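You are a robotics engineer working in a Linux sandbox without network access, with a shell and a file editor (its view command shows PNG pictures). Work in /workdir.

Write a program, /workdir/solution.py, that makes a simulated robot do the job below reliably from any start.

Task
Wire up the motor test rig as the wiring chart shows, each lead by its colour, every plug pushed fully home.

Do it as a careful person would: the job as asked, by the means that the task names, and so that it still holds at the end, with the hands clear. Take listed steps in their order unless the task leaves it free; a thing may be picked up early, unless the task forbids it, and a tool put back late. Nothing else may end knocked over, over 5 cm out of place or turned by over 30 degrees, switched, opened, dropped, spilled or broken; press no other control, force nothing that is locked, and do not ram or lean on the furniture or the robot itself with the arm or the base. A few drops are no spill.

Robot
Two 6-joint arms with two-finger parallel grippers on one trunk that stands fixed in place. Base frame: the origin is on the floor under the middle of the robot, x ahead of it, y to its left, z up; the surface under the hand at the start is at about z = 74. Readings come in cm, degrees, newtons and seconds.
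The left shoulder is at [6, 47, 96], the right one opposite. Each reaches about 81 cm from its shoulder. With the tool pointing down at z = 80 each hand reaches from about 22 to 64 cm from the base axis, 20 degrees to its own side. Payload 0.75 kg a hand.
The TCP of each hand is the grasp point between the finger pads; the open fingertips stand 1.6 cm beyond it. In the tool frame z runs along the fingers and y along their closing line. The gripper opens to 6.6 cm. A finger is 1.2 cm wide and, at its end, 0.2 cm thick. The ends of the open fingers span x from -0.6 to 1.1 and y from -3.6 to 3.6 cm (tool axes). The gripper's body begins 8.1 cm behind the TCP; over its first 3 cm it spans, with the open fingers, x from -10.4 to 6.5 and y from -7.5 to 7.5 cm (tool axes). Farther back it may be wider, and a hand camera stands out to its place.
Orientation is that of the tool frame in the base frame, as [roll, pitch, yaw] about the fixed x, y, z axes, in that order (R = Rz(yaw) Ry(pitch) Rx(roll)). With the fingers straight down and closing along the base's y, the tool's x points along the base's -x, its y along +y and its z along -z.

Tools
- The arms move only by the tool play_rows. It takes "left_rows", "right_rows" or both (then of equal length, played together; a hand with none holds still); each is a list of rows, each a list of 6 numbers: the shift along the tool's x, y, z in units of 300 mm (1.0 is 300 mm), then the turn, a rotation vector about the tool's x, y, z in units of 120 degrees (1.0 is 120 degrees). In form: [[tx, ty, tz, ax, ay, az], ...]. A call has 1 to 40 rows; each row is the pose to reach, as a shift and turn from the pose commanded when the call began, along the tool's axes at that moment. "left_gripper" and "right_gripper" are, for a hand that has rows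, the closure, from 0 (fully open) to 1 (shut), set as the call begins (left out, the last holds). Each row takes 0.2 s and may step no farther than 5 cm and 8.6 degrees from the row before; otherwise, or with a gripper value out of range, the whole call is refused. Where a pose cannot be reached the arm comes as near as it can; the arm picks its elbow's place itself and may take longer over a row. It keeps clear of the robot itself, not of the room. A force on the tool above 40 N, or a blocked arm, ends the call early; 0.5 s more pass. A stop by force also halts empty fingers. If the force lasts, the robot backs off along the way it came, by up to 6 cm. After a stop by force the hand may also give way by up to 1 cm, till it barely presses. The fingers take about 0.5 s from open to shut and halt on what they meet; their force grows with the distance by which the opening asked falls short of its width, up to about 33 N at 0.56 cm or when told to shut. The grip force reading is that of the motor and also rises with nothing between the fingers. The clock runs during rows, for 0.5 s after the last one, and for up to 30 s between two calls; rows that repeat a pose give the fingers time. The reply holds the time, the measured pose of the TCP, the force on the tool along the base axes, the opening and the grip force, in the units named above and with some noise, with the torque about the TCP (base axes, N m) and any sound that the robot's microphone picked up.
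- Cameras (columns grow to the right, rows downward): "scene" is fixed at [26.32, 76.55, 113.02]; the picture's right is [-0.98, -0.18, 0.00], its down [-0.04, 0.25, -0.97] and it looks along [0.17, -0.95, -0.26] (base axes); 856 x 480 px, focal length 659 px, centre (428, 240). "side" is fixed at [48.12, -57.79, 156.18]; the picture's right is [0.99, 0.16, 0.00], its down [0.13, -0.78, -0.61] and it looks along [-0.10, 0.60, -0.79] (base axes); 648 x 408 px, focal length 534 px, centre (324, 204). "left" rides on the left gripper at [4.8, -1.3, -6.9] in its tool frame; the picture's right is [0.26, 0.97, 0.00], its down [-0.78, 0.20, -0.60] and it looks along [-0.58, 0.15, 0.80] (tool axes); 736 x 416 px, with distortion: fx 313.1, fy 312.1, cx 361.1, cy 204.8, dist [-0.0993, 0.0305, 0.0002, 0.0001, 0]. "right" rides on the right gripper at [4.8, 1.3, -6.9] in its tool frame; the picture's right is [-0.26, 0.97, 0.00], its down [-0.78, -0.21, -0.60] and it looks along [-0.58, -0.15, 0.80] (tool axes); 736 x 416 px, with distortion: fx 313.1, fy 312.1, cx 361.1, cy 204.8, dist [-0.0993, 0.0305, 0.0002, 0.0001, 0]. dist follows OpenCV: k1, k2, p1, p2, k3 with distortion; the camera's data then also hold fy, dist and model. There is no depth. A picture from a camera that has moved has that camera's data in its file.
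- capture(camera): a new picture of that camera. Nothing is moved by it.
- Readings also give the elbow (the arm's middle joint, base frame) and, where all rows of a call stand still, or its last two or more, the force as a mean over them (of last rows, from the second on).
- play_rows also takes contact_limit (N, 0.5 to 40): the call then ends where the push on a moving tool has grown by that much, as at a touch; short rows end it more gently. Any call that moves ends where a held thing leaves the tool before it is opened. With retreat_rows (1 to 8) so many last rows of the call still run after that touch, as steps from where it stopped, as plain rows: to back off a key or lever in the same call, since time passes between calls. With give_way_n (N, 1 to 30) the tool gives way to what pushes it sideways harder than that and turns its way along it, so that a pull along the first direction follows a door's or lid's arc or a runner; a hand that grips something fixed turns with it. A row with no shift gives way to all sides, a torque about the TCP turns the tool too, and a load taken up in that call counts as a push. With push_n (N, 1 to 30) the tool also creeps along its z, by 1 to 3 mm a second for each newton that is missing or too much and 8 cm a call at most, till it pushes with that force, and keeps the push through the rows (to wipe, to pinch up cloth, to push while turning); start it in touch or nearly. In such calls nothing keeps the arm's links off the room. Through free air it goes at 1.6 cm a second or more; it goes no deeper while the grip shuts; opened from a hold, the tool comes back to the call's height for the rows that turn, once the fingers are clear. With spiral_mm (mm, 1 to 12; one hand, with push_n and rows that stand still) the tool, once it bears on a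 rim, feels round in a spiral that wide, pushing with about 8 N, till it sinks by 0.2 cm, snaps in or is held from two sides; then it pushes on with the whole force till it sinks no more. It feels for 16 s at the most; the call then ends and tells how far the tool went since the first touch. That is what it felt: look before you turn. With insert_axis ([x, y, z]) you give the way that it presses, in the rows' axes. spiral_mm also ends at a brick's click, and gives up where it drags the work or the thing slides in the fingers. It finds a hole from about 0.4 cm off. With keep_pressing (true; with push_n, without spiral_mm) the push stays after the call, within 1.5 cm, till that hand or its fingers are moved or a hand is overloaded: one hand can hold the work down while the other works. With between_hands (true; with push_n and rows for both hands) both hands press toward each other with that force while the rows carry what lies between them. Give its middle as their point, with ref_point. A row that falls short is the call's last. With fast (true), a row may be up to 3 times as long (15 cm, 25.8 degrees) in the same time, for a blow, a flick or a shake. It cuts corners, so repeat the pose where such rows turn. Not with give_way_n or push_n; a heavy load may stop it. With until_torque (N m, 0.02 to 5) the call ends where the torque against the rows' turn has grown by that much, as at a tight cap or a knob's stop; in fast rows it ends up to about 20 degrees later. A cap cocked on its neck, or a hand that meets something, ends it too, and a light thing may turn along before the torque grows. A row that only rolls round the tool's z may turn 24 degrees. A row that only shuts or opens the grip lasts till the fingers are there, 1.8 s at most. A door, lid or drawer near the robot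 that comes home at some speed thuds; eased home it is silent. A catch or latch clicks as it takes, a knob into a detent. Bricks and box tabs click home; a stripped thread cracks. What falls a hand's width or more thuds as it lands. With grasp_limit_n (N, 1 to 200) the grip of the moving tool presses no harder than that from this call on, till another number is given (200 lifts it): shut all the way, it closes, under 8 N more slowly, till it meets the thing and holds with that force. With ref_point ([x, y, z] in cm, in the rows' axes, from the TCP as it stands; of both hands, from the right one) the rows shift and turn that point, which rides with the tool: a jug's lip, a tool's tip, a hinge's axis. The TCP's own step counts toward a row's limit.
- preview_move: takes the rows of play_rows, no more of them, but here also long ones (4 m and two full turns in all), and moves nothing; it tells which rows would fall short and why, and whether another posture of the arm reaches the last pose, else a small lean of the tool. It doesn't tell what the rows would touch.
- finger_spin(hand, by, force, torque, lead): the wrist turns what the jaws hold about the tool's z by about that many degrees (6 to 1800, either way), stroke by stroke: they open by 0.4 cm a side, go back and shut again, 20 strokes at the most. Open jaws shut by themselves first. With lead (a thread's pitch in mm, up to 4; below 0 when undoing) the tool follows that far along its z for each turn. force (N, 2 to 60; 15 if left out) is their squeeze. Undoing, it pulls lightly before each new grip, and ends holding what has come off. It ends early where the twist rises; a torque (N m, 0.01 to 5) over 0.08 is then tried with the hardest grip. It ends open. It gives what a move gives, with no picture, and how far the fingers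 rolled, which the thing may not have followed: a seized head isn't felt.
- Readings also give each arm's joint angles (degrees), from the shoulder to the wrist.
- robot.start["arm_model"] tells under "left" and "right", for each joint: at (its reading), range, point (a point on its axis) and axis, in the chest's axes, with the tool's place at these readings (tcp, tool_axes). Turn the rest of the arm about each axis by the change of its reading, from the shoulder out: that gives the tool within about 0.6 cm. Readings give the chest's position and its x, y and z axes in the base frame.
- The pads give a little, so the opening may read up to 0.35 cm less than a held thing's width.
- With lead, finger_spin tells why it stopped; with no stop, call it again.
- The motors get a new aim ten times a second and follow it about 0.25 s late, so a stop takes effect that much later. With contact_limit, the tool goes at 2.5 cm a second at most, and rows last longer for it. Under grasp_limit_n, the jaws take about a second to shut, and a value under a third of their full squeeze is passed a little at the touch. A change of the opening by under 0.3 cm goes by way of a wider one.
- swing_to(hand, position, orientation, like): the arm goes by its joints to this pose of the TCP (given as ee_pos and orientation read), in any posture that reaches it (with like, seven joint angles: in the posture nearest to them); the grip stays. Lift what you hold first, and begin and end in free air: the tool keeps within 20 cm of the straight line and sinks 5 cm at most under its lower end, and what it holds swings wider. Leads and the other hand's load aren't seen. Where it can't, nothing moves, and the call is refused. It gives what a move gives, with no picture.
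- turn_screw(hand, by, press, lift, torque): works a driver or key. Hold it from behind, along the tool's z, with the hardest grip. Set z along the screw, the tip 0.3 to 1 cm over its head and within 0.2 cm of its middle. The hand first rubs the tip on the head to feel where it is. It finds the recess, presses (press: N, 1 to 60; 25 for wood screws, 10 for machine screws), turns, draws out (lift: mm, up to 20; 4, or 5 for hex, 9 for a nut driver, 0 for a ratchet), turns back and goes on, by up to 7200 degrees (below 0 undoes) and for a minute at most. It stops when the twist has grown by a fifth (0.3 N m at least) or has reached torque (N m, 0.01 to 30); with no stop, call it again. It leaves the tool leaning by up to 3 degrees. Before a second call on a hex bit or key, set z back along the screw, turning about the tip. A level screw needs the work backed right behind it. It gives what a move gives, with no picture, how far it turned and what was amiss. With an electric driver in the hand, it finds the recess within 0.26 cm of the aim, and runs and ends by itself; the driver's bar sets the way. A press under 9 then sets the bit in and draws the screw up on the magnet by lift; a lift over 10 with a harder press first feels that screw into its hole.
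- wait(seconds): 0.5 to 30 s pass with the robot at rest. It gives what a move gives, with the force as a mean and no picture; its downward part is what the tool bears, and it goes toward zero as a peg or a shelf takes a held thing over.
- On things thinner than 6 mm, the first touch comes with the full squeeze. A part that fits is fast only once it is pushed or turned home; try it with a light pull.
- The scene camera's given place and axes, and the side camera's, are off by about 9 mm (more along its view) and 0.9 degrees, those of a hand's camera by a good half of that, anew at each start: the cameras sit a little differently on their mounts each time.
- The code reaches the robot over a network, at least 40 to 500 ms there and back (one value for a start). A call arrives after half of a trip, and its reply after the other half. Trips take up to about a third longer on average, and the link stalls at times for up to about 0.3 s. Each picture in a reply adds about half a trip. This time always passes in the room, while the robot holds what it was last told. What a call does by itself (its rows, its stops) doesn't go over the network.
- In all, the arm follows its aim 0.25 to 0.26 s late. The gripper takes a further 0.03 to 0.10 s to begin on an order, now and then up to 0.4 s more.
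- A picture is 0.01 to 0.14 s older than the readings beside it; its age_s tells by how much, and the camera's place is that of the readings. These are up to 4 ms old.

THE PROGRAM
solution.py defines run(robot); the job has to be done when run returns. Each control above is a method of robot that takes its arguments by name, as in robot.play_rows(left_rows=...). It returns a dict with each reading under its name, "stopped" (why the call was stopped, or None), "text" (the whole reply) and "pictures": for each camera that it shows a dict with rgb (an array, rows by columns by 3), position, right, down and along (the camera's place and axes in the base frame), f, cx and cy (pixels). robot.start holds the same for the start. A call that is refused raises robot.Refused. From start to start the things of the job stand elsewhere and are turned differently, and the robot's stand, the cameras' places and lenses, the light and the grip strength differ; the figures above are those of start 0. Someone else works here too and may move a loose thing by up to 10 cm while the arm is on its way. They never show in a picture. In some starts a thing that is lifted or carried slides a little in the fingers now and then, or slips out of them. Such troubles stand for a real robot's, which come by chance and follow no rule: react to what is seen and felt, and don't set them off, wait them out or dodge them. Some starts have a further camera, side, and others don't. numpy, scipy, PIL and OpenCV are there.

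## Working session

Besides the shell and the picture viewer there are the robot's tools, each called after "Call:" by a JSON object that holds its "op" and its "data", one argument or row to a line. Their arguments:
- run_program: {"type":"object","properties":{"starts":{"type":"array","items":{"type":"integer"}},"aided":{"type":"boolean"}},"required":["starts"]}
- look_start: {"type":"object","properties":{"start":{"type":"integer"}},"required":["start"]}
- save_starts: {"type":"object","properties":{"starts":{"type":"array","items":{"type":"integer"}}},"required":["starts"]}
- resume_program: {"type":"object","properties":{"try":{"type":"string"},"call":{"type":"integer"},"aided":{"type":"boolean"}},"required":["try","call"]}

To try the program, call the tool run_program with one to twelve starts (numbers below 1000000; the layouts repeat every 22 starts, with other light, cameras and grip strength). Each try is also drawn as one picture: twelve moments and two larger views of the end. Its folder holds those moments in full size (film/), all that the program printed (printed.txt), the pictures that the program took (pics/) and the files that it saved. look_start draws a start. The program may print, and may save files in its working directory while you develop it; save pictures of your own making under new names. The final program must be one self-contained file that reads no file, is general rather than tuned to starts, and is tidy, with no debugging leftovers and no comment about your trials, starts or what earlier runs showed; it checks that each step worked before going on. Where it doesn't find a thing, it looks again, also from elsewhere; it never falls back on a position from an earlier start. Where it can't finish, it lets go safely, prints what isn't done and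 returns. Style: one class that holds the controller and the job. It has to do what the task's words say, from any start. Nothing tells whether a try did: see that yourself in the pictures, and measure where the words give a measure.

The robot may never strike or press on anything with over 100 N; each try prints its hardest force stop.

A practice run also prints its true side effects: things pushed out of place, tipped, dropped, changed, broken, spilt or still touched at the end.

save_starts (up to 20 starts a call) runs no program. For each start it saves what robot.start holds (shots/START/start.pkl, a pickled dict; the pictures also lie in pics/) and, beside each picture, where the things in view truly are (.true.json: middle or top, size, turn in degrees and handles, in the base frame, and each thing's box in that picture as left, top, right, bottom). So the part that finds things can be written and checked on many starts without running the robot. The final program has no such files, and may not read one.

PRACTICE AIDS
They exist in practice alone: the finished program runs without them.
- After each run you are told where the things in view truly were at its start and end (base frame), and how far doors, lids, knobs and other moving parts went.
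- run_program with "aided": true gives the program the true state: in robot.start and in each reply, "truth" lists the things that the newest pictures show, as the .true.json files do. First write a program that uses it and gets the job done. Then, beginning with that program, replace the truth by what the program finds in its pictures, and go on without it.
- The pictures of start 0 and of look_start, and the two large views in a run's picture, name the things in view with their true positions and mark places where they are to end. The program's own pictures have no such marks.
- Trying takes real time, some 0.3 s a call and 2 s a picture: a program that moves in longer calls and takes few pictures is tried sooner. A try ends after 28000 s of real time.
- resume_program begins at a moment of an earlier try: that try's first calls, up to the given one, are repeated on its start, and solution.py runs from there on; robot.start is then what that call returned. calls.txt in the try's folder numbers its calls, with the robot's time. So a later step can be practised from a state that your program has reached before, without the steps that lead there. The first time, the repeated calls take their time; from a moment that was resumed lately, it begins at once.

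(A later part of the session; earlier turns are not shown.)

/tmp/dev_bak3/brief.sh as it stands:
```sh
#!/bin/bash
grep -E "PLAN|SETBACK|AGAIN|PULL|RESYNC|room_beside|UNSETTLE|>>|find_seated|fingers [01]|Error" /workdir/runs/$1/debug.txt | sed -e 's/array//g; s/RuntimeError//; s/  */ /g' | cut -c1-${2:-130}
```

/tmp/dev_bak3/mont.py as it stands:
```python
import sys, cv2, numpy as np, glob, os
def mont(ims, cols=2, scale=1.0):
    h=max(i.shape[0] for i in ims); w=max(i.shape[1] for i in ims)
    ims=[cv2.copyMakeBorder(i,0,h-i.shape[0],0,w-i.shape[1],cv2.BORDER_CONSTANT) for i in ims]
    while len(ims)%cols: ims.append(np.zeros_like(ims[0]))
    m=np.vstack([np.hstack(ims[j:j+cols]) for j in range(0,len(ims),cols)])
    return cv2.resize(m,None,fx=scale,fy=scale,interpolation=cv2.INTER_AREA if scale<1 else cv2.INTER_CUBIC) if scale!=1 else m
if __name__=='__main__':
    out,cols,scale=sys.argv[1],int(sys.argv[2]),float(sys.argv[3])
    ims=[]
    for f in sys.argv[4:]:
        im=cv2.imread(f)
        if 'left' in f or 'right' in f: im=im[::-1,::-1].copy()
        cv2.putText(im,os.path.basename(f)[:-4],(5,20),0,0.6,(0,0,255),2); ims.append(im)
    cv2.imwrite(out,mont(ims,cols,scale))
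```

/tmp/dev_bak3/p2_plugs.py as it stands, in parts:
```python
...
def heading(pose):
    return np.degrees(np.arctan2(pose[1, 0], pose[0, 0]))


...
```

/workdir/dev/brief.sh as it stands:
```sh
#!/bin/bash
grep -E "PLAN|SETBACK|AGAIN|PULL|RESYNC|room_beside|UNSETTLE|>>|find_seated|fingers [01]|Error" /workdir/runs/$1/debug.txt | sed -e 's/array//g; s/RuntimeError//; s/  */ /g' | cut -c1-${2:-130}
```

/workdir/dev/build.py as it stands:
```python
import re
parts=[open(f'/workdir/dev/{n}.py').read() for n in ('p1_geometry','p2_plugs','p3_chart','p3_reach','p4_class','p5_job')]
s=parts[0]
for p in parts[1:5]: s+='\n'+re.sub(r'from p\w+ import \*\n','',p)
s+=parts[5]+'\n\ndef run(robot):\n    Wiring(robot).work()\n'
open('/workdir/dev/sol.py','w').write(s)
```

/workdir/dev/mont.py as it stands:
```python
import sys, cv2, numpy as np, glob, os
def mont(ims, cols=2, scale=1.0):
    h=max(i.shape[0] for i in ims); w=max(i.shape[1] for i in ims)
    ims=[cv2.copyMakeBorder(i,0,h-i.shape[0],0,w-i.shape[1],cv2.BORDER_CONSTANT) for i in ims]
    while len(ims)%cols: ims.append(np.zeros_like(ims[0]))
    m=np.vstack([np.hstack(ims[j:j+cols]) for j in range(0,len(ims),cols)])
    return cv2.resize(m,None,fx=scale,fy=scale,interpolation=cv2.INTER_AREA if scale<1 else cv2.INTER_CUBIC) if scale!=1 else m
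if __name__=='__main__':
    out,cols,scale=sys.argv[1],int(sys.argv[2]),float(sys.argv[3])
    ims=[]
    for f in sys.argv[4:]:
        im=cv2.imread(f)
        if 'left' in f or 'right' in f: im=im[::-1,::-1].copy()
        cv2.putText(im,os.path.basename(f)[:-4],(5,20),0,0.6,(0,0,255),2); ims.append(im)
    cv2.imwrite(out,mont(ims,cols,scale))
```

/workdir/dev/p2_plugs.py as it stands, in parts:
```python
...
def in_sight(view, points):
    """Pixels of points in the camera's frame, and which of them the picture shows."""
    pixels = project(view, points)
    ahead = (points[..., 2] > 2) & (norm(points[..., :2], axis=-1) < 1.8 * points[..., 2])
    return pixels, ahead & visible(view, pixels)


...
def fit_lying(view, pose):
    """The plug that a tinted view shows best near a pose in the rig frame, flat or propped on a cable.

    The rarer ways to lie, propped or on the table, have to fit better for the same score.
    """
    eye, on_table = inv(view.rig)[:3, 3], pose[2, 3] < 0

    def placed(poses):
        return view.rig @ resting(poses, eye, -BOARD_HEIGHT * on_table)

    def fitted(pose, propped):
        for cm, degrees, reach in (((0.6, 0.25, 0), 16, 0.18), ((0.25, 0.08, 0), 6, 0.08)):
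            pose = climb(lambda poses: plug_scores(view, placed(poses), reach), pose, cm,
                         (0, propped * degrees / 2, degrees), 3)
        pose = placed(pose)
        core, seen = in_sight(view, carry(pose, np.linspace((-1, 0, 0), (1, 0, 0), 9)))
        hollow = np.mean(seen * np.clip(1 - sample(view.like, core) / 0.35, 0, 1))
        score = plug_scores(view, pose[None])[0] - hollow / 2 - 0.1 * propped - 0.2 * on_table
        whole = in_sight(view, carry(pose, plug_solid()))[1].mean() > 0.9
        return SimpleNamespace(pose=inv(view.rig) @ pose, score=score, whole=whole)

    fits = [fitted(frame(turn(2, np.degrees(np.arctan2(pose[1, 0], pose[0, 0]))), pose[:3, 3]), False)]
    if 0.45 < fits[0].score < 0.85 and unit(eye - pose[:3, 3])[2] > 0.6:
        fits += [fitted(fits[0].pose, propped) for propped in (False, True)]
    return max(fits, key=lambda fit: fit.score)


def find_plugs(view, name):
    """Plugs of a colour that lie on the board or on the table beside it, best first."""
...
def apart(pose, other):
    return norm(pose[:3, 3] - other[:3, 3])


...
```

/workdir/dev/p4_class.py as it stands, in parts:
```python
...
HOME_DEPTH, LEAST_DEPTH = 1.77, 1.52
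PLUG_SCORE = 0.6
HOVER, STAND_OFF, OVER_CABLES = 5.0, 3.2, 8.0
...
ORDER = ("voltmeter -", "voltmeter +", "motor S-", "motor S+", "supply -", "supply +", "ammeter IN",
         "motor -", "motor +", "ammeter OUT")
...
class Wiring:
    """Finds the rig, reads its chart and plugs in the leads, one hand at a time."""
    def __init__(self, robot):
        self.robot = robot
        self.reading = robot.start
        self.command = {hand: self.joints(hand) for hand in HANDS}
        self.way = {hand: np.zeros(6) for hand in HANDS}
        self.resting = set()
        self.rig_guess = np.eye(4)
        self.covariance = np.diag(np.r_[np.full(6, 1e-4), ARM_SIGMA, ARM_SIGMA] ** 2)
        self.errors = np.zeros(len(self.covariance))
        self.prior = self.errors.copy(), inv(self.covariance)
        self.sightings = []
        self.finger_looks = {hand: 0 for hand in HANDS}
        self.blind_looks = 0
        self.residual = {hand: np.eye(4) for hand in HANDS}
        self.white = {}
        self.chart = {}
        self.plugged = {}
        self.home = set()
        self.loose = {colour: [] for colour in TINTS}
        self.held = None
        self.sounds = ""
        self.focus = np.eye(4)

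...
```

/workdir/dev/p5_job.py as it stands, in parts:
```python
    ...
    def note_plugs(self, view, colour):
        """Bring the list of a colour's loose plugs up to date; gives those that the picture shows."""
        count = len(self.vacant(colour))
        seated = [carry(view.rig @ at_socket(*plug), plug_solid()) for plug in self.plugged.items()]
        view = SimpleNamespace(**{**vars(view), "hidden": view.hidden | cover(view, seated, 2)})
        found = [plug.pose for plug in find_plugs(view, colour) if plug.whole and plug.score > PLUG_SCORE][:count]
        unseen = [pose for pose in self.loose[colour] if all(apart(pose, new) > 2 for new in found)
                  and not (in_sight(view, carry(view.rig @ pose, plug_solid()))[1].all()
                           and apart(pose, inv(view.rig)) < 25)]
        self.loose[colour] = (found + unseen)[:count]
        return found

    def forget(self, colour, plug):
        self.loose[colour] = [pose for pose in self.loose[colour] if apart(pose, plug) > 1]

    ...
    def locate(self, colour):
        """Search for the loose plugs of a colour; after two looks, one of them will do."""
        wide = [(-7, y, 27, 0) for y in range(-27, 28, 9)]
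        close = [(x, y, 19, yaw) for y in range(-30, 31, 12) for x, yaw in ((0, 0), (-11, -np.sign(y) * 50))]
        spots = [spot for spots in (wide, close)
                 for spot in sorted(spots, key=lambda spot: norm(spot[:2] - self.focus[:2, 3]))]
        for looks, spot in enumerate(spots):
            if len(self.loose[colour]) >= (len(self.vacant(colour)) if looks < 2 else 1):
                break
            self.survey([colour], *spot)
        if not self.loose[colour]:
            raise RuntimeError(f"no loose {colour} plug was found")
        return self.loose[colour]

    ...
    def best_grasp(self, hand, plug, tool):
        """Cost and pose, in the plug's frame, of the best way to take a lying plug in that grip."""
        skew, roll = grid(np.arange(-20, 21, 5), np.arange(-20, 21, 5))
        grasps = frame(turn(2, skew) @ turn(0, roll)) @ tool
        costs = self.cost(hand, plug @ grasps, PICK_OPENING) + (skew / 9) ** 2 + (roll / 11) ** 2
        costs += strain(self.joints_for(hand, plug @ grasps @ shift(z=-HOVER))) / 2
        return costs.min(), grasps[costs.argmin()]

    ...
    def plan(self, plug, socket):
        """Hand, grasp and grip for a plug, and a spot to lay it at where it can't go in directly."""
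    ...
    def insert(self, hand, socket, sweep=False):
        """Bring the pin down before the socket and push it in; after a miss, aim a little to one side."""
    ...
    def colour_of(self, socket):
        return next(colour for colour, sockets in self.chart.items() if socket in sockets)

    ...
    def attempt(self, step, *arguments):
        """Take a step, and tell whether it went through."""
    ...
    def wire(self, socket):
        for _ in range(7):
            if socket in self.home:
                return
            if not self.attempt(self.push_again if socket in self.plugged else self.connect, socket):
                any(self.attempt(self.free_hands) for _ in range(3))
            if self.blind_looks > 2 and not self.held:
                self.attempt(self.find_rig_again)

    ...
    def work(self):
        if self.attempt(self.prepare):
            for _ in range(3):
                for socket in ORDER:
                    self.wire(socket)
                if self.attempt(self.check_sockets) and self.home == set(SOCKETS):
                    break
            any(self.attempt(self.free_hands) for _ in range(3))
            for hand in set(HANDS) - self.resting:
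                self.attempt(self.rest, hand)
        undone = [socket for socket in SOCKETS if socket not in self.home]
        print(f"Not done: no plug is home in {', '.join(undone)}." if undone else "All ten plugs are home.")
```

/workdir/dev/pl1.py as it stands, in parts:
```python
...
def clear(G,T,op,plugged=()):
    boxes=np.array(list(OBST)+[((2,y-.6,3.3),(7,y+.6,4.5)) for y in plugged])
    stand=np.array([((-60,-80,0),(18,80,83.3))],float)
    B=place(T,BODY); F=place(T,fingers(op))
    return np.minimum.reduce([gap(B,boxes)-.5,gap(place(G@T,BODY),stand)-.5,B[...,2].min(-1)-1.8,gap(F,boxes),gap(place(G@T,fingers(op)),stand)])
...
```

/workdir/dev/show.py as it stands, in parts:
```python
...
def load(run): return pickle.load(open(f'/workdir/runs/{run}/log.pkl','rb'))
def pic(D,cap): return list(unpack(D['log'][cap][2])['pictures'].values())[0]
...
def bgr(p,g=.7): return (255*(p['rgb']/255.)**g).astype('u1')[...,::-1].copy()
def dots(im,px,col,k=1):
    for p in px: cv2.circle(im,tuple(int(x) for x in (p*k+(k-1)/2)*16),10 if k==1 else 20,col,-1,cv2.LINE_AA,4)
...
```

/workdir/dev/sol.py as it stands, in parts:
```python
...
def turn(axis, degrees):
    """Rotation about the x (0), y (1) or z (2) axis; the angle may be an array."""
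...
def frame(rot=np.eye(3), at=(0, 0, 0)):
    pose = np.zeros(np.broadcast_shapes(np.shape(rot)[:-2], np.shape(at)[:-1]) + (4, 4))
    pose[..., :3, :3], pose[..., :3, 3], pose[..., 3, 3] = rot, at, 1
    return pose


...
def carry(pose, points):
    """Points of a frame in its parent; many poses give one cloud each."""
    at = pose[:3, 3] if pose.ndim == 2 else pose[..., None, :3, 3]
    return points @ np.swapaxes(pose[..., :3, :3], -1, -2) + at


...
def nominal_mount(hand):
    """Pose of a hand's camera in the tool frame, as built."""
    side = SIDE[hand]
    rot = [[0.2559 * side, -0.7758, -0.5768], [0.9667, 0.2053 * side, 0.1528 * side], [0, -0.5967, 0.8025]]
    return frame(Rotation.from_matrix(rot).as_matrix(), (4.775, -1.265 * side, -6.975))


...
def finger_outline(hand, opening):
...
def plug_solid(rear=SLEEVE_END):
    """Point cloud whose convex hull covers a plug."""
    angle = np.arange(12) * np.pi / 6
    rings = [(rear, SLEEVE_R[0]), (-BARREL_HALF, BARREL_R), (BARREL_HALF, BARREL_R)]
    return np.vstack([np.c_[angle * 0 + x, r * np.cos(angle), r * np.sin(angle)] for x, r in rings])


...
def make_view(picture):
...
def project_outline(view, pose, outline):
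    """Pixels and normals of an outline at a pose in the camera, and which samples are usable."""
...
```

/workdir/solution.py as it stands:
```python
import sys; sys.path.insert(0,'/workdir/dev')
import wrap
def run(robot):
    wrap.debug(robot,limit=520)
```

```bash
cd /workdir; python3 - <<'E'
def sub(f,a,b):
    s=open(f).read(); assert s.count(a)==1,(f,a,s.count(a)); open(f,'w').write(s.replace(a,b))
def between(f,a,b,new):
    s=open(f).read(); i=s.index(a); j=s.index(b,i); open(f,'w').write(s[:i]+new+s[j:])
f='dev/p2_plugs.py'
sub(f,"- hollow / 2 - 0.1 * propped","- hollow - 0.12 * propped")
sub(f,"0.45 < fits[0].score < 0.85","0.45 < fits[0].score < 0.8")
f='dev/p5_job.py'
between(f,'        found = [plug.pose for plug in find_plugs','    def forget','''        plugs = [plug for plug in find_plugs(view, colour) if plug.whole and plug.score > PLUG_SCORE]
        found, sure = [plug.pose for plug in plugs], sum(plug.score > SURE_SCORE for plug in plugs)
        unseen = [pose for pose in self.loose[colour] if all(apart(pose, new) > 2 for new in found)
                  and not (in_sight(view, carry(view.rig @ pose, plug_solid()))[1].all()
                           and apart(pose, inv(view.rig)) < 25)]
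        self.loose[colour] = (found[:sure] + unseen + found[sure:])[:count]
        return found[:count]

''')
sub(f,'''        spots = [spot for spots in (wide, close)
''','''        around = [(-20, y, 22, 0) for y in (-27, -9, 9, 27)] + [(-6, y, 22, 0) for y in (-41, 41)]
        spots = [spot for spots in (wide, close + around)
''')
sub(f,'''        if not self.loose[colour]:
            raise''','''        if not self.loose[colour]:
            self.lost.add(colour)
            raise''')
sub(f,'''            if socket in self.home:
                return
            if not self.attempt(self.push_again''','''            if socket in self.home or self.colour_of(socket) in self.lost:
                return
            if not self.attempt(self.push_again''')
sub(f,'''            for _ in range(3):
                for socket in ORDER:''','''            for _ in range(3):
                self.lost.clear()
                for socket in ORDER:''')
f='dev/p4_class.py'
sub(f,"PLUG_SCORE = 0.6","PLUG_SCORE, SURE_SCORE = 0.6, 0.78")
sub(f,"        self.held = None\n        self.sounds","        self.lost = set()\n        self.held = None\n        self.sounds")
E
python3 dev/build.py; cat > dev/c2.py <<'E'
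import sys; sys.path.insert(0,'/workdir/dev')
from show import *
G,S=pickle.load(open('/workdir/runs/017_start18/states.pkl','rb'))
w=Wiring.__new__(Wiring); w.__dict__.update(S[254])
for x,y,z,yaw in ((-16.53,6.42,.585,-111),(-17.5,6.42,-.81,-111),(-17.5,6.42,-.81,-90),(-12,0,.585,180),(-12,20,.585,170),(-12,-20,.585,170),(-4,0,.585,150),(5,10,.585,90),(5,-10,.585,0),(4,20,.585,180),(0,-33,.585,-90),(0,33,.585,90),(-5,40,-.81,0)):
    P=frame(turn(2,yaw),(x,y,z))
    try:
        r=w.plan(P,'ammeter IN'); e=Rotation.from_matrix((r[1]@inv(r[2]))[:3,:3]).as_euler('ZXY',degrees=True)
        print((x,y,yaw),r[0],round(np.degrees(np.arcsin(r[2][0,2]))),e[:2].round(),None if r[3] is None else (r[3][:2,3],heading(r[3])), w.best_grasp(r[0],P,r[2])[0])
    except RuntimeError as e: print((x,y,yaw),e)
E
python3 dev/c2.py
```

```text
(-16.53, 6.42, -111) left 27 [ -5. -10.] None 1.4912110315260245
(-17.5, 6.42, -111) left 27 [ -5. -20.] None 4.295883586131906
(-17.5, 6.42, -90) left 21 [-20. -20.] None 10.67374165631307
(-12, 0, 180) left 27 [-0.  0.] None 0.1842882959637113
(-12, 20, 170) left 27 [-0. -5.] None 0.22056220134641552
(-12, -20, 170) right 33 [-0.  0.] None 0.0
(-4, 0, 150) left 21 [20. 10.] None 10.832820574975685
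(5, 10, 90) the plug lies out of reach
(5, -10, 0) left 33 [-10. -10.] None 3.72305053557603
(4, 20, 180) the plug lies out of reach
(0, -33, -90) right 39 [20.  5.] None 5.444019941066716
(0, 33, 90) left 27 [-20. -10.] None 5.992462190399505
(-5, 40, 0) left 27 [ 5. 10.] None 1.7911583565101978
```

```bash
cd /workdir; sed -i 's/limit=520/limit=650/' solution.py
```

```text
(no output)
```

Call:
{"op": "run_program", "data": {
  "starts": [115,226,340,455],
  "aided": true
}}

```text
start 115: the program ran to its end; ended at 552 s after 356 calls; force stops 0; side effects: none; picture: runs/018_start115/film.png
truly, at the start (base frame, cm): red test lead middle [36.4, 30.9, 75.7]; red plug middle [34.0, 17.6, 76.0], turned 177.0 degrees; red plug middle [37.6, 17.4, 76.0], turned -2.0 degrees; yellow test lead middle [34.7, -6.5, 75.7]; yellow plug middle [33.5, 7.0, 76.0], turned -2.0 degrees; yellow plug middle [37.1, 6.9, 76.0], turned 177.0 degrees; black test lead middle [43.5, 33.6, 75.6]; black plug middle [41.0, 17.3, 76.0], turned -2.0 degrees; black plug middle [44.6, 17.1, 76.0], turned -2.0 degrees; green test lead middle [41.7, -6.7, 75.7]; green plug middle [40.5, 6.7, 76.0], turned 174.0 degrees; green plug middle [44.1, 6.6, 76.0], turned 177.0 degrees; blue test lead middle [48.7, -7.1, 75.7]; blue plug middle [47.5, 6.4, 76.0], turned 177.0 degrees; blue plug middle [51.1, 6.3, 76.0], turned 177.0 degrees; motor test rig middle [48.0, 11.7, 81.0], turned -92.0 degrees
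truly, at the end (base frame, cm): red test lead middle [41.5, 31.2, 78.0]; red plug middle [54.3, 25.0, 79.4], turned -92.0 degrees; red plug middle [54.8, 35.6, 79.4], turned -93.0 degrees; yellow test lead middle [40.8, 14.8, 77.4]; yellow plug middle [54.0, 19.9, 79.4], turned -97.0 degrees; yellow plug middle [53.7, 11.1, 79.4], turned 88.0 degrees; black test lead middle [42.9, 24.7, 77.1]; black plug middle [53.5, 6.4, 79.4], turned 88.0 degrees; black plug middle [55.0, 41.2, 79.4], turned 88.0 degrees; green test lead middle [40.8, -4.8, 77.8]; green plug middle [53.3, 1.6, 79.4], turned 87.0 degrees; green plug middle [52.6, -12.4, 79.4], turned 87.0 degrees; blue test lead middle [44.0, -12.4, 77.8]; blue plug middle [53.1, -3.2, 79.4], turned -93.0 degrees; blue plug middle [52.4, -17.6, 79.4], turned -93.0 degrees; motor test rig middle [48.1, 11.7, 81.0], turned -92.0 degrees
Setback: the plug is not where it was
All ten plugs are home.
calls 356 clock 551.5 real 1590

start 226: the program ran to its end; ended at 894 s after 655 calls; force stops 0; side effects: none; picture: runs/018_start226/film.png
truly, at the start (base frame, cm): red test lead middle [28.3, 21.7, 75.7]; red plug middle [26.2, 8.4, 76.0], turned 178.0 degrees; red plug middle [29.8, 8.3, 76.0], turned 0.0 degrees; yellow test lead middle [27.5, -15.7, 75.7]; yellow plug middle [26.0, -2.2, 76.0], turned -1.0 degrees; yellow plug middle [29.6, -2.3, 76.0], turned 179.0 degrees; black test lead middle [35.4, 24.6, 75.6]; black plug middle [33.2, 8.2, 76.0], turned -1.0 degrees; black plug middle [36.8, 8.1, 76.0], turned -1.0 degrees; green test lead middle [34.5, -15.8, 75.7]; green plug middle [33.0, -2.4, 76.0], turned 175.0 degrees; green plug middle [36.6, -2.5, 76.0], turned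 178.0 degrees; blue test lead middle [41.5, -16.0, 75.7]; blue plug middle [40.0, -2.5, 76.0], turned 178.0 degrees; blue plug middle [43.6, -2.6, 76.0], turned 178.0 degrees; motor test rig middle [40.4, 2.8, 81.0], turned -91.0 degrees
truly, at the end (base frame, cm): red test lead middle [34.2, 23.9, 78.9]; red plug middle [46.5, 16.2, 79.4], turned -91.0 degrees; red plug middle [46.7, 26.8, 79.4], turned -90.0 degrees; yellow test lead middle [27.5, -15.7, 75.7]; yellow plug middle [26.1, -2.2, 76.0], turned 0.0 degrees; yellow plug middle [29.7, -2.3, 76.0], turned 2.0 degrees; black test lead middle [35.4, 27.7, 76.5]; black plug middle [33.3, 8.4, 76.0], turned 1.0 degrees; black plug middle [46.8, 32.4, 79.4], turned -92.0 degrees; green test lead middle [36.1, -17.4, 79.1]; green plug middle [46.0, -7.3, 79.4], turned -91.0 degrees; green plug middle [45.6, -21.2, 79.4], turned -92.0 degrees; blue test lead middle [34.6, -22.5, 77.5]; blue plug middle [45.3, -12.0, 79.4], turned 89.0 degrees; blue plug middle [35.4, -27.5, 76.0], turned 71.0 degrees; motor test rig middle [40.5, 2.8, 81.0], turned -91.0 degrees
Setback: voltmeter - is not made out
Setback: the plug is not where it was
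Setback: the plug is not where it was
Setback: the plug is not where it was
Setback: the plug is not where it was
Setback: the plug is not where it was
Setback: the plug is not where it was
Setback: the plug is not seen to sit well in the fingers
Setback: motor S- is out of reach in this grip
Setback: motor S- is out of reach in this grip
Setback: motor S- is out of reach in this grip
Setback: motor S- is out of reach in this grip
Setback: the plug did not go into motor S-
Setback: the plug did not go into motor S-
calls 655 clock 894.0 real 2567

start 340: the program ran to its end; ended at 639 s after 381 calls; force stops 0; side effects: none; picture: runs/018_start340/film.png
truly, at the start (base frame, cm): red test lead middle [33.4, 3.5, 75.7]; red plug middle [32.5, -10.0, 76.0], turned -177.0 degrees; red plug middle [36.1, -9.8, 76.0], turned 4.0 degrees; yellow test lead middle [35.8, -33.8, 75.7]; yellow plug middle [33.1, -20.6, 76.0], turned 4.0 degrees; yellow plug middle [36.8, -20.3, 76.0], turned -177.0 degrees; black test lead middle [40.2, 7.0, 75.6]; black plug middle [39.5, -9.5, 76.0], turned 4.0 degrees; black plug middle [43.1, -9.3, 76.0], turned 4.0 degrees; green test lead middle [42.8, -33.4, 75.7]; green plug middle [40.1, -20.1, 76.0], turned -180.0 degrees; green plug middle [43.7, -19.9, 76.0], turned -177.0 degrees; blue test lead middle [49.7, -33.0, 75.7]; blue plug middle [47.1, -19.7, 76.0], turned -177.0 degrees; blue plug middle [50.7, -19.5, 76.0], turned -177.0 degrees; motor test rig middle [47.1, -14.4, 81.0], turned -86.0 degrees
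truly, at the end (base frame, cm): red test lead middle [39.2, 1.6, 77.5]; red plug middle [51.8, -0.5, 79.4], turned 94.0 degrees; red plug middle [51.3, 10.1, 79.4], turned 97.0 degrees; yellow test lead middle [39.5, -11.9, 77.4]; yellow plug middle [52.2, -5.7, 79.4], turned -92.0 degrees; yellow plug middle [52.8, -14.3, 79.4], turned -87.0 degrees; black test lead middle [40.0, -2.0, 77.1]; black plug middle [53.0, -19.1, 79.4], turned 95.0 degrees; black plug middle [50.9, 15.7, 79.4], turned 94.0 degrees; green test lead middle [41.4, -32.1, 78.3]; green plug middle [53.3, -23.9, 79.4], turned -86.0 degrees; green plug middle [54.2, -37.9, 79.4], turned -83.0 degrees; blue test lead middle [46.7, -39.9, 78.6]; blue plug middle [53.6, -28.7, 79.4], turned 93.0 degrees; blue plug middle [54.5, -43.1, 79.4], turned -87.0 degrees; motor test rig middle [47.1, -14.4, 81.0], turned -86.0 degrees
Setback: the plug is not where it was
All ten plugs are home.
calls 381 clock 638.7 real 1714

start 455: the program ran to its end; ended at 558 s after 352 calls; force stops 0; side effects: none; picture: runs/018_start455/film.png
truly, at the start (base frame, cm): red test lead middle [26.2, 13.1, 75.7]; red plug middle [25.1, -0.3, 76.0], turned -178.0 degrees; red plug middle [28.7, -0.2, 76.0], turned 3.0 degrees; yellow test lead middle [28.0, -24.3, 75.7]; yellow plug middle [25.6, -10.9, 76.0], turned 3.0 degrees; yellow plug middle [29.2, -10.8, 76.0], turned -177.0 degrees; black test lead middle [33.1, 16.5, 75.6]; black plug middle [32.1, 0.0, 76.0], turned 3.0 degrees; black plug middle [35.7, 0.2, 76.0], turned 3.0 degrees; green test lead middle [35.0, -23.9, 75.7]; green plug middle [32.6, -10.6, 76.0], turned 179.0 degrees; green plug middle [36.2, -10.4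, 76.0], turned -178.0 degrees; blue test lead middle [42.0, -23.6, 75.7]; blue plug middle [39.6, -10.3, 76.0], turned -178.0 degrees; blue plug middle [43.2, -10.1, 76.0], turned -178.0 degrees; motor test rig middle [39.6, -5.0, 81.0], turned -87.0 degrees
truly, at the end (base frame, cm): red test lead middle [31.7, 13.3, 77.5]; red plug middle [44.7, 8.9, 79.4], turned -88.0 degrees; red plug middle [44.2, 19.5, 79.4], turned 96.0 degrees; yellow test lead middle [32.2, -2.6, 77.3]; yellow plug middle [44.9, 3.7, 79.4], turned -88.0 degrees; yellow plug middle [45.3, -5.0, 79.4], turned -87.0 degrees; black test lead middle [34.0, 7.2, 77.1]; black plug middle [43.8, 25.1, 79.4], turned -150.0 degrees; black plug middle [45.6, -9.8, 79.4], turned 93.0 degrees; green test lead middle [34.0, -22.5, 77.6]; green plug middle [45.7, -14.6, 79.4], turned -86.0 degrees; green plug middle [46.4, -28.6, 79.4], turned 92.0 degrees; blue test lead middle [37.1, -29.1, 78.2]; blue plug middle [45.9, -19.4, 79.4], turned 96.0 degrees; blue plug middle [46.7, -33.8, 79.4], turned -92.0 degrees
Setback: the plug is not where it was
Setback: the plug is not where it was
All ten plugs are home.
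calls 352 clock 558.1 real 1595
```

```bash
cd /workdir; bash dev/brief.sh 018_start226 125 | grep -v -E "room_b" | head -80; grep -h "^calls" runs/017*/printed.txt
```

```text
[0] UNSETTLE 4.0
[20] UNSETTLE 0.8
[24] PLAN voltmeter - right from [ 3.1 -5.67] 92 pitch 21 skew,roll [ -5. -20.] spot None
[33] fingers 1.02 33.2
[43] SETBACK connect ('voltmeter - is not made out')
[52] UNSETTLE 0.8
[52] PLAN voltmeter - right from [ -2.92 -27.84] -67 pitch 39 skew,roll [-0. 0.] spot None
[54] SETBACK connect ('the plug is not where it was')
[54] PLAN voltmeter - right from [ -3.19 -28.43] -45 pitch 39 skew,roll [-0. 0.] spot None
[56] SETBACK connect ('the plug is not where it was')
[58] PLAN voltmeter - right from [ -2.77 -27.98] -68 pitch 39 skew,roll [-0. 0.] spot None
[60] SETBACK connect ('the plug is not where it was')
[65] PLAN voltmeter - right from [ -2.77 -27.97] -68 pitch 39 skew,roll [-0. 0.] spot None
[67] SETBACK connect ('the plug is not where it was')
[67] PLAN voltmeter - right from [ -3.15 -28.5 ] -45 pitch 39 skew,roll [-0. 0.] spot None
[69] SETBACK connect ('the plug is not where it was')
[71] PLAN voltmeter - right from [ -2.76 -27.98] -68 pitch 39 skew,roll [-0. 0.] spot None
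[73] SETBACK connect ('the plug is not where it was')
[73] PLAN voltmeter + right from [-3.82 -5.63] 92 pitch 27 skew,roll [-0. 0.] spot None
[75] UNSETTLE 0.8
[82] fingers 1.04 32.9
[84] SETBACK connect ('the plug is not seen to sit well in the fingers')
[86] UNSETTLE 0.8
[92] PLAN voltmeter + right from [ -4.2 -15.3] -32 pitch 27 skew,roll [-0. 0.] spot None
[101] fingers 1.04 32.7
[123] find_seated green voltmeter + depth 1.25 s 1.0 true [([ 5.02, -23.69, 4. ])]
[123] AGAIN voltmeter +
[131] fingers 1.05 33.1
[134] >> None snap
[138] find_seated green voltmeter + depth 1.79 s 1.0 true [([ 5.62, -23.78, 4. ])]
[138] PLAN motor S- right from [-1.53 -6.35] 84 pitch 27 skew,roll [-0. 0.] spot None
[147] fingers 1.04 33.0
[149] SETBACK connect ('motor S- is out of reach in this grip')
[157] PLAN motor S- right from [ -3.26 -12.55] 13 pitch 27 skew,roll [-0. 0.] spot None
[166] fingers 1.04 33.1
[168] SETBACK connect ('motor S- is out of reach in this grip')
[180] PLAN motor S- right from [ -3.43 -12.71] 12 pitch 27 skew,roll [-0. 0.] spot None
[189] fingers 1.04 33.3
[191] SETBACK connect ('motor S- is out of reach in this grip')
[203] PLAN motor S- right from [ -3.27 -12.07] 4 pitch 27 skew,roll [-0. 0.] spot None
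[212] fingers 1.02 32.9
[214] SETBACK connect ('motor S- is out of reach in this grip')
[222] PLAN motor S- right from [ -2.92 -12.91] 2 pitch 27 skew,roll [-0. 0.] spot None
[231] fingers 1.05 33.4
[298] SETBACK connect ('the plug did not go into motor S-')
[311] PLAN motor S- right from [ -3.67 -15.85] -12 pitch 27 skew,roll [-0. 0.] spot None
[321] fingers 1.06 32.7
[388] SETBACK connect ('the plug did not go into motor S-')
[397] PLAN motor S- right from [ -3.95 -15.95] -12 pitch 27 skew,roll [-0. 0.] spot None
[407] fingers 1.05 33.0
[485] find_seated blue motor S- depth 1.18 s 1.0 true [([ 5.06, -14.48, 4. ])]
[485] PLAN motor S+ right from [-7.33 -5.54] 90 pitch 27 skew,roll [-0. 0.] spot None
[495] fingers 1.04 33.0
[497] UNSETTLE 0.8
[560] >> None snap
[564] find_seated green motor S+ depth 1.76 s 1.0 true [([ 5.68, -9.77, 4. ])]
[564] PLAN supply - left from [-3.83 6.16] -89 pitch 33 skew,roll [-0. 0.] spot None
[573] fingers 1.07 33.2
[580] UNSETTLE 0.8
[590] >> None snap
[594] find_seated black supply - depth 1.86 s 1.0 true [([ 5.88, 29.94, 4. ])]
[594] PLAN supply + left from [-10.81 6.16] -89 pitch 39 skew,roll [-0. -5.] spot None
[596] UNSETTLE 0.8
[604] fingers 1.05 32.6
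[621] >> None snap
[625] find_seated red supply + depth 1.91 s 1.0 true [([ 5.88, 24.34, 4. ])]
[625] PLAN ammeter IN left from [-14.35 5.54] -88 pitch 27 skew,roll [ -0. -10.] spot None
[634] fingers 1.04 33.3
[651] >> None snap
[655] find_seated red ammeter IN depth 1.8 s 1.0 true [([ 5.87, 13.73, 4. ])]
[655] SETBACK connect SystemError('limit')
calls 339 clock 659.6 real 1292
calls 400 clock 656.1 real 1376
calls 351 clock 527.3 real 1099
calls 567 clock 1213.0 real 1972
```

```bash
cd /workdir; grep -E "look|UNSETTLE|rig|held" runs/018_start226/debug.txt | head -48 | cut -c1-170; tail -1 runs/018_start226/debug.txt
```

```text
[0]  UNSETTLE 4.0
[2]    rig_guesses [array([43.95,  0.05])] true [40.4   2.57]
[2]  look left 397 0.87 at [-12.6   33.01  28.82] res [ 0.01 -0.01 -0.  ] [-0.01 -0.03  0.01]
[5]  look left 304 0.95 at [-14.94  19.67  21.  ] res [-0.02  0.01  0.01] [ 0.   -0.06  0.06]
[7]  look left 219 0.96 at [-5.9  10.88 18.28] res [-0.06 -0.05 -0.05] [ 0.06 -0.08  0.08]
[9]  look left 222 0.97 at [-5.72 17.82 11.44] res [-0.02 -0.03 -0.02] [ 0.01  0.13 -0.01]
[11]  look left 404 0.95 at [-3.06 10.17 11.33] res [ 0.05  0.04 -0.04] [ 0.02  0.06 -0.01]
[13]  travel right [-14.91 -19.81  21.35] err [-0.26  0.65  0.09] q [ 69. -86. 110. -24.  50.  56.]
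[14]  look right 437 0.96 at [-15.43 -17.82  22.15] res [ 0.04 -0.03  0.03] [-0.02 -0.06 -0.04]
[15]  travel right [ -5.74 -10.82  18.28] err [-0.01  0.04  0.08] q [ 57. -56.  73.  -9.  69.  59.]
[16]  look right 306 0.92 at [ -5.67 -10.92  18.11] res [0.08 0.   0.01] [-0.16  0.07 -0.2 ]
[17]  travel right [ -5.8  -17.96  11.38] err [0.18 0.22 0.13] q [ 58. -61.  98. -31.  50.  87.]
[18]  look right 266 0.98 at [ -5.76 -17.58  11.5 ] res [-0.04 -0.07  0.04] [0.12 0.07 0.21]
[19]  travel right [ -3.15 -10.21  11.38] err [ 0.1  -0.04 -0.03] q [ 50. -57.  91.   3.  32.  -7.]
[20]  UNSETTLE 0.8
[20]  look right 326 0.94 at [ -3.34 -10.67  11.14] res [-0.08  0.   -0.04] [ 0.04 -0.24 -0.01]
[21]  travel right [ -8.55 -11.97  39.66] err [-0.59 -0.13 -0.03] q [ 74. -81.  82. -51.  67.  69.]
[22]  look right 0 0.0 at [ -9.2  -12.14  39.68] res [ 0. -0. -0.] [ 0. -0. -0.]
[23]  travel right [-14.17  -0.7   18.54] err [ 0.62  0.17 -0.25] q [ 68. -43.  50.  -5.  79.  52.]
[24]  look right 290 0.9 at [-13.16  -0.25  18.4 ] res [ 0.26 -0.1   0.05] [ 0.13  0.39 -0.16]
[24] PLAN voltmeter - right from [ 3.1  -5.67] 92 pitch 21 skew,roll [ -5. -20.] spot None
[25]  travel right [ 1.04 -8.31  6.07] err [0.14 0.14 0.14] q [ 49. -45.  84.  -5.  24. -38.]
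[26]  look right 307 0.92 at [ 0.84 -8.62  5.85] res [-0.21 -0.08 -0.06] [ 0.27 -0.28  0.08]
[29]  look right 268 0.91 at [ 2.09 -6.32  3.5 ] res [-0.13 -0.05 -0.03] [ 0.12 -0.21  0.12]
[35]  look right 119 0.6 at [ 2.53 -5.86  6.04] res [-0.09  0.01 -0.03] [ 0.03 -0.19  0.08]
[35]    find_held blue s 0.65 moved [-0.51 -0.07  0.49] 8.3 e [-0.41 -0.52  0.33] tilt 8.27 [1]
[36]  travel right [  0.63 -27.97   8.87] err [ 0.05 -0.15 -0.06] q [ 52. -48.  94. -49.  69.  68.]
[37]  look right 0 0.47 at [  0.65 -28.05   8.78] res [-0. -0. -0.] [ 0.  0. -0.]
[37]    find_held blue s 0.7 moved [ 0.01 -0.   -0.01] -0.14 e [-0.69  0.05  0.3 ] tilt -0.23 [-6]
[40]  look right 0 0.5 at [  1.79 -27.88   4.81] res [-0. -0.  0.] [ 0.  0. -0.]
[40]    find_held blue s 0.68 moved [ 0.02 -0.01 -0.01] -0.21 e [-0.63  0.    0.33] tilt -0.11 [-6]
[43]  look right 0 0.61 at [  2.97 -27.8    4.76] res [ 0. -0. -0.] [ 0.  0. -0.]
[43]    find_held blue s 0.66 moved [ 0.02 -0.01 -0.  ] 0.06 e [-0.63 -0.05  0.28] tilt 0.14 [-5]
[45]  travel right [ -3.64 -28.18   6.91] err [ 0.18 -0.1   0.08] q [ 49. -58. 107. -37.  50. 114.]
[46]  look right 95 0.88 at [ -3.28 -27.89   6.94] res [-0.13 -0.35  0.02] [ 0.54 -0.1   0.49]
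[52]  UNSETTLE 0.8
[52]  look right 70 0.97 at [ -5.08 -25.94   6.56] res [-0.01  0.   -0.01] [-0.06 -0.01  0.02]
[52] PLAN voltmeter - right from [ -2.92 -27.84] -67 pitch 39 skew,roll [-0.  0.] spot None
[53]  travel right [ -4.64 -23.77   5.59] err [-0.   -0.2  -0.02] q [ 55. -43.  85. -30.  76. 136.]
[54]  look right 93 0.98 at [ -4.54 -23.94   5.61] res [ 0.01 -0.05  0.01] [ 0.05  0.05 -0.01]
[54] PLAN voltmeter - right from [ -3.19 -28.43] -45 pitch 39 skew,roll [-0.  0.] spot None
[55]  travel right [ -6.31 -25.3    5.59] err [ 0.   -0.07 -0.  ] q [ 59. -51. 103. -42.  61. 132.]
[56]  look right 68 0.96 at [ -6.42 -25.34   5.58] res [-0.04  0.01  0.03] [ 0.01 -0.05  0.01]
[57]  travel right [-13.64 -25.91  17.65] err [-0.01 -0.19 -0.01] q [ 52. -85. 113.  -6.  59.  54.]
[58]  look right 183 0.94 at [-13.72 -26.2   17.64] res [-0.07  0.06  0.01] [-0.06 -0.16 -0.21]
[58] PLAN voltmeter - right from [ -2.77 -27.98] -68 pitch 39 skew,roll [-0.  0.] spot None
[59]  travel right [ -4.43 -23.88   5.59] err [-0.35 -0.09 -0.73] q [ 55. -41.  85. -30.  76. 136.]
[60]  look right 87 0.97 at [ -4.58 -23.86   4.92] res [ 0.03 -0.07  0.  ] [0.06 0.11 0.06]
[655] rig [-0.64  0.26 -0.25 -0.03 -0.16  0.42] [array([-0.5 ,  0.81, -0.06,  2.15,  2.07, -0.45]), array([ 2.08,  0.24, -0.15, -2.3 , -0.89,  4.95])]
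```

```bash
cd /workdir; python3 dev/show.py 018_start226 14 16 18 20 37 43
```

```text
(no output)
```

View /workdir/v/a.jpg

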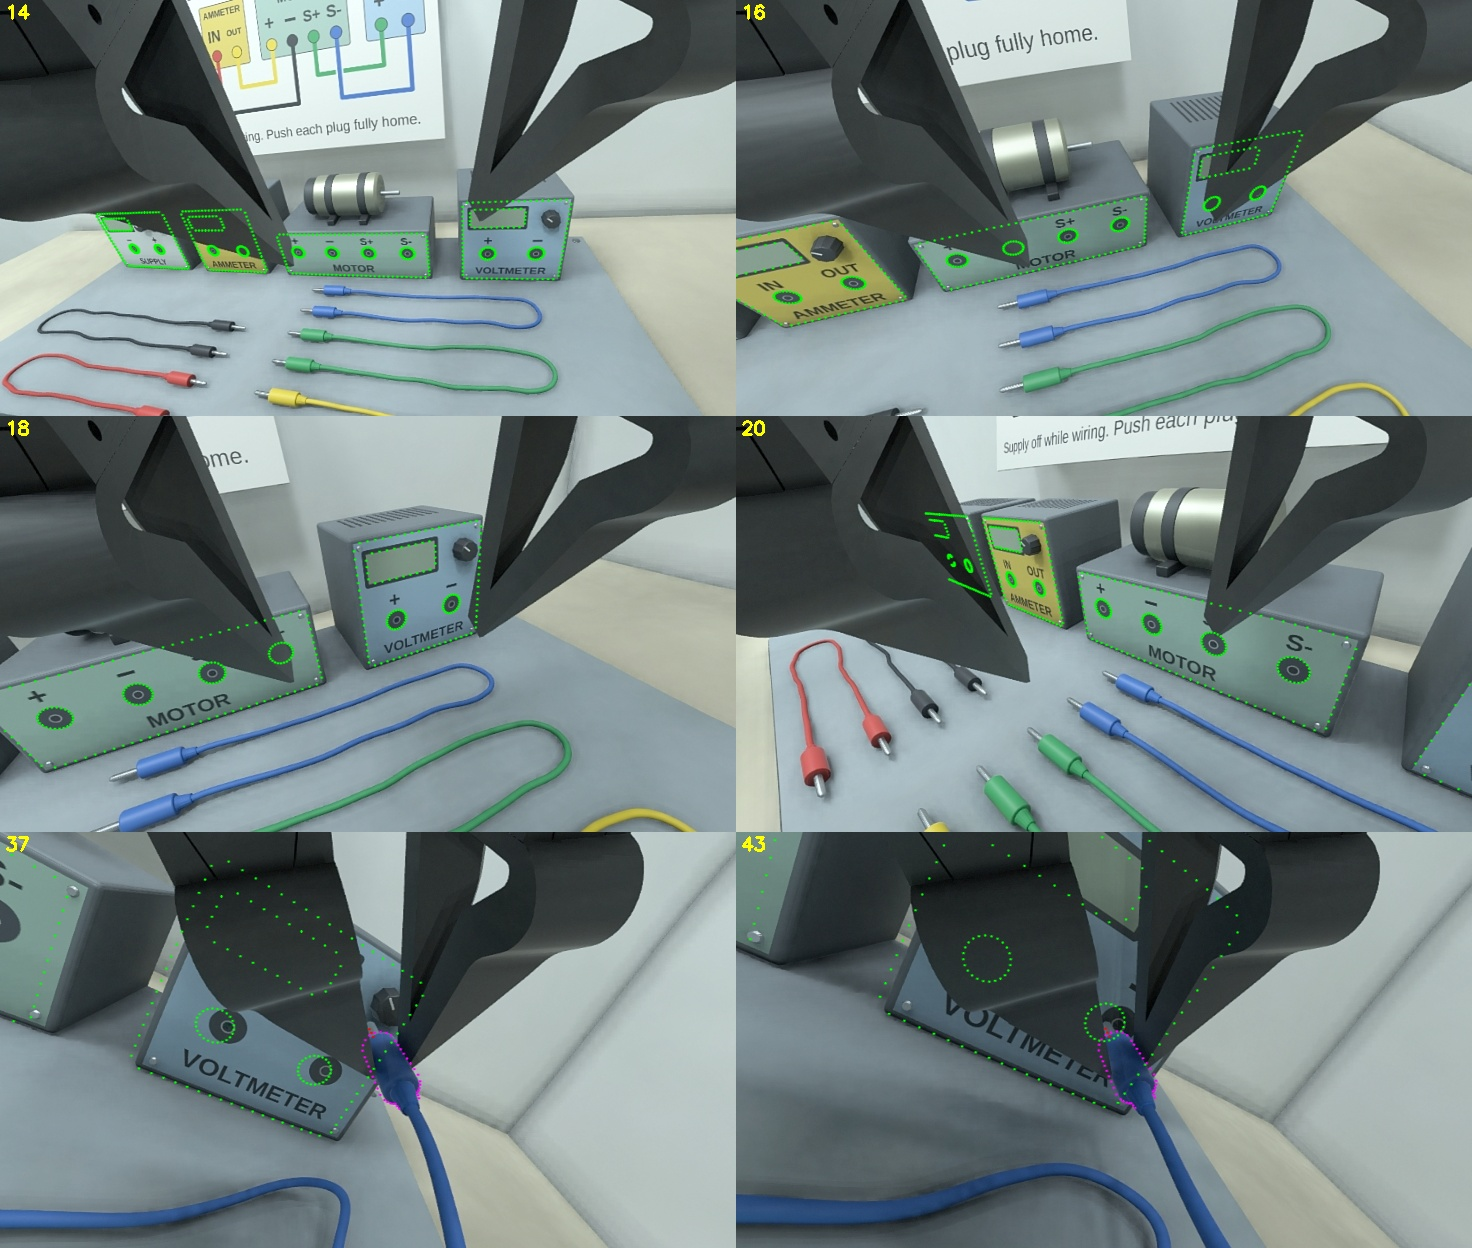

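```bash
cd /workdir; cat > dev/m1.py <<'E'
import sys; sys.path.insert(0,'/workdir/dev')
from show import *
run=sys.argv[1]; D=load(run); G,S=pickle.load(open(f'/workdir/runs/{run}/states.pkl','rb'))
for n in (12,14,16,18,20,24,34,136,400):
    k=min(k for k in S if k>=n); s=S[k]; print(k,s['finger_looks'],[s['errors'][UNKNOWNS['right',u]]*m for u,m in (('joints',1),('mount',[1,1,1,57.3,57.3,57.3]))])
ims=[]
for e in D['P']:
    if e['fn']=='look' and e['cap']+1 in (14,26,35,136+2):
        p=pic(D,e['cap']); v=make_view(p); im=bgr(p)
        for M,col in ((nominal_mount('right'),(0,255,255)),(e['mount'],(0,255,0))):
            px,_,ok=project_outline(v,inv(M),finger_outline('right',e['opening'])); dots(im,px[ok],col)
        ims.append(im[::-1,::-1].copy())
cv2.imwrite('/workdir/v/a.jpg',mont(ims,2))
E
python3 dev/m1.py 018_start226
```

```text
12 {'left': 6, 'right': 1} [array([0., 0., 0., 0., 0., 0.]), array([ 0.12, -0.75, -0.82, -0.09,  0.11, -0.46])]
14 {'left': 6, 'right': 2} [array([ 1.5 ,  0.05, -1.06,  0.34, -0.3 ,  2.5 ]), array([ 0.16, -0.76, -0.81, -0.15, -0.11, -0.48])]
16 {'left': 6, 'right': 2} [array([ 1.82,  0.27, -0.65, -0.95, -0.85,  3.87]), array([ 0.15, -0.73, -0.82,  0.05, -0.07, -0.52])]
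18 {'left': 6, 'right': 2} [array([ 2.  ,  0.24, -0.54, -1.26, -0.99,  4.11]), array([ 0.14, -0.71, -0.83,  0.19, -0.04, -0.55])]
20 {'left': 6, 'right': 2} [array([ 2.23,  0.37, -0.64, -1.65, -0.59,  4.84]), array([ 0.07, -0.67, -0.84,  0.45,  0.32, -0.58])]
24 {'left': 6, 'right': 4} [array([ 2.17,  0.28, -0.5 , -1.74, -0.74,  4.83]), array([ 0.05, -0.68, -0.84,  0.41,  0.42, -0.64])]
35 {'left': 6, 'right': 4} [array([ 2.12,  0.65, -0.89, -1.88, -0.45,  4.86]), array([-0.  , -0.67, -0.86,  0.5 ,  0.75, -0.64])]
136 {'left': 6, 'right': 6} [array([ 2.11,  0.4 , -0.24, -2.2 , -0.9 ,  4.99]), array([-0.01, -0.67, -0.88,  0.52,  0.82, -0.66])]
400 {'left': 6, 'right': 6} [array([ 2.1 ,  0.26, -0.1 , -2.33, -0.92,  4.93]), array([ 0.01, -0.67, -0.9 ,  0.49,  0.81, -0.63])]
```

View /workdir/v/a.jpg

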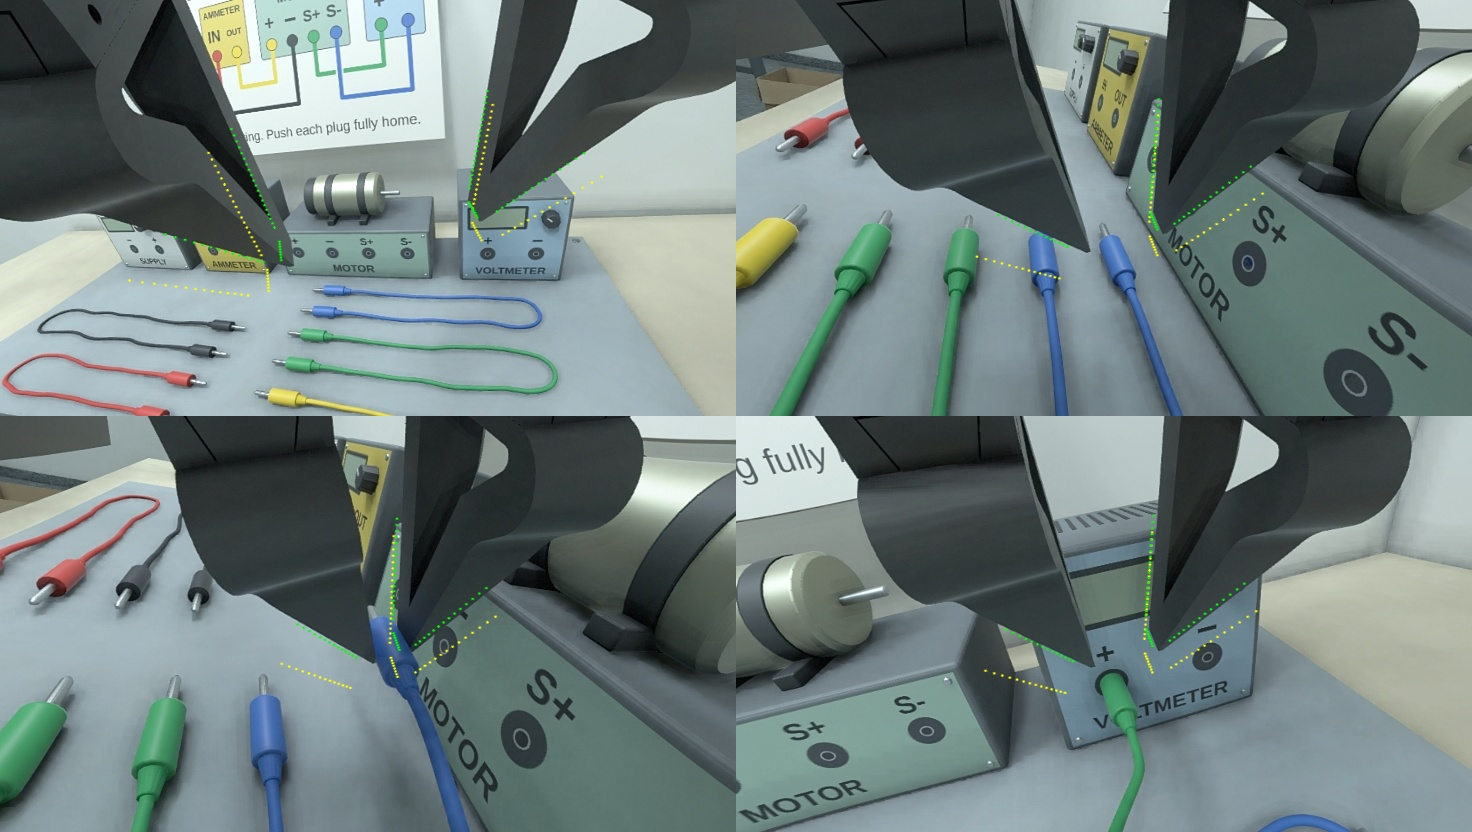

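Call:
{"op": "save_starts", "data": {
  "starts": [226,100,101,102,103,104,105,106,107,108,109,110,111,112,113,114,116,117,118,119]
}}

```text
shots/226: start.pkl, pics/000_scene.true.json, pics/000_right.true.json, pics/000_left.true.json, pics/000_side.true.json
shots/100: start.pkl, pics/000_scene.true.json, pics/000_right.true.json, pics/000_left.true.json, pics/000_side.true.json
shots/101: start.pkl, pics/000_scene.true.json, pics/000_right.true.json, pics/000_left.true.json, pics/000_side.true.json
shots/102: start.pkl, pics/000_scene.true.json, pics/000_right.true.json, pics/000_left.true.json, pics/000_side.true.json
shots/103: start.pkl, pics/000_scene.true.json, pics/000_right.true.json, pics/000_left.true.json, pics/000_side.true.json
shots/104: start.pkl, pics/000_scene.true.json, pics/000_right.true.json, pics/000_left.true.json, pics/000_side.true.json
shots/105: start.pkl, pics/000_scene.true.json, pics/000_right.true.json, pics/000_left.true.json, pics/000_side.true.json
shots/106: start.pkl, pics/000_scene.true.json, pics/000_right.true.json, pics/000_left.true.json, pics/000_side.true.json
shots/107: start.pkl, pics/000_scene.true.json, pics/000_right.true.json, pics/000_left.true.json, pics/000_side.true.json
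shots/108: start.pkl, pics/000_scene.true.json, pics/000_right.true.json, pics/000_left.true.json, pics/000_side.true.json
shots/109: start.pkl, pics/000_scene.true.json, pics/000_right.true.json, pics/000_left.true.json, pics/000_side.true.json
shots/110: start.pkl, pics/000_scene.true.json, pics/000_right.true.json, pics/000_left.true.json, pics/000_side.true.json
shots/111: start.pkl, pics/000_scene.true.json, pics/000_right.true.json, pics/000_left.true.json, pics/000_side.true.json
shots/112: start.pkl, pics/000_scene.true.json, pics/000_right.true.json, pics/000_left.true.json, pics/000_side.true.json
shots/113: start.pkl, pics/000_scene.true.json, pics/000_right.true.json, pics/000_left.true.json, pics/000_side.true.json
shots/114: start.pkl, pics/000_scene.true.json, pics/000_right.true.json, pics/000_left.true.json, pics/000_side.true.json
shots/116: start.pkl, pics/000_scene.true.json, pics/000_right.true.json, pics/000_left.true.json, pics/000_side.true.json
shots/117: start.pkl, pics/000_scene.true.json, pics/000_right.true.json, pics/000_left.true.json, pics/000_side.true.json
shots/118: start.pkl, pics/000_scene.true.json, pics/000_right.true.json, pics/000_left.true.json, pics/000_side.true.json
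shots/119: start.pkl, pics/000_scene.true.json, pics/000_right.true.json, pics/000_left.true.json, pics/000_side.true.json
```

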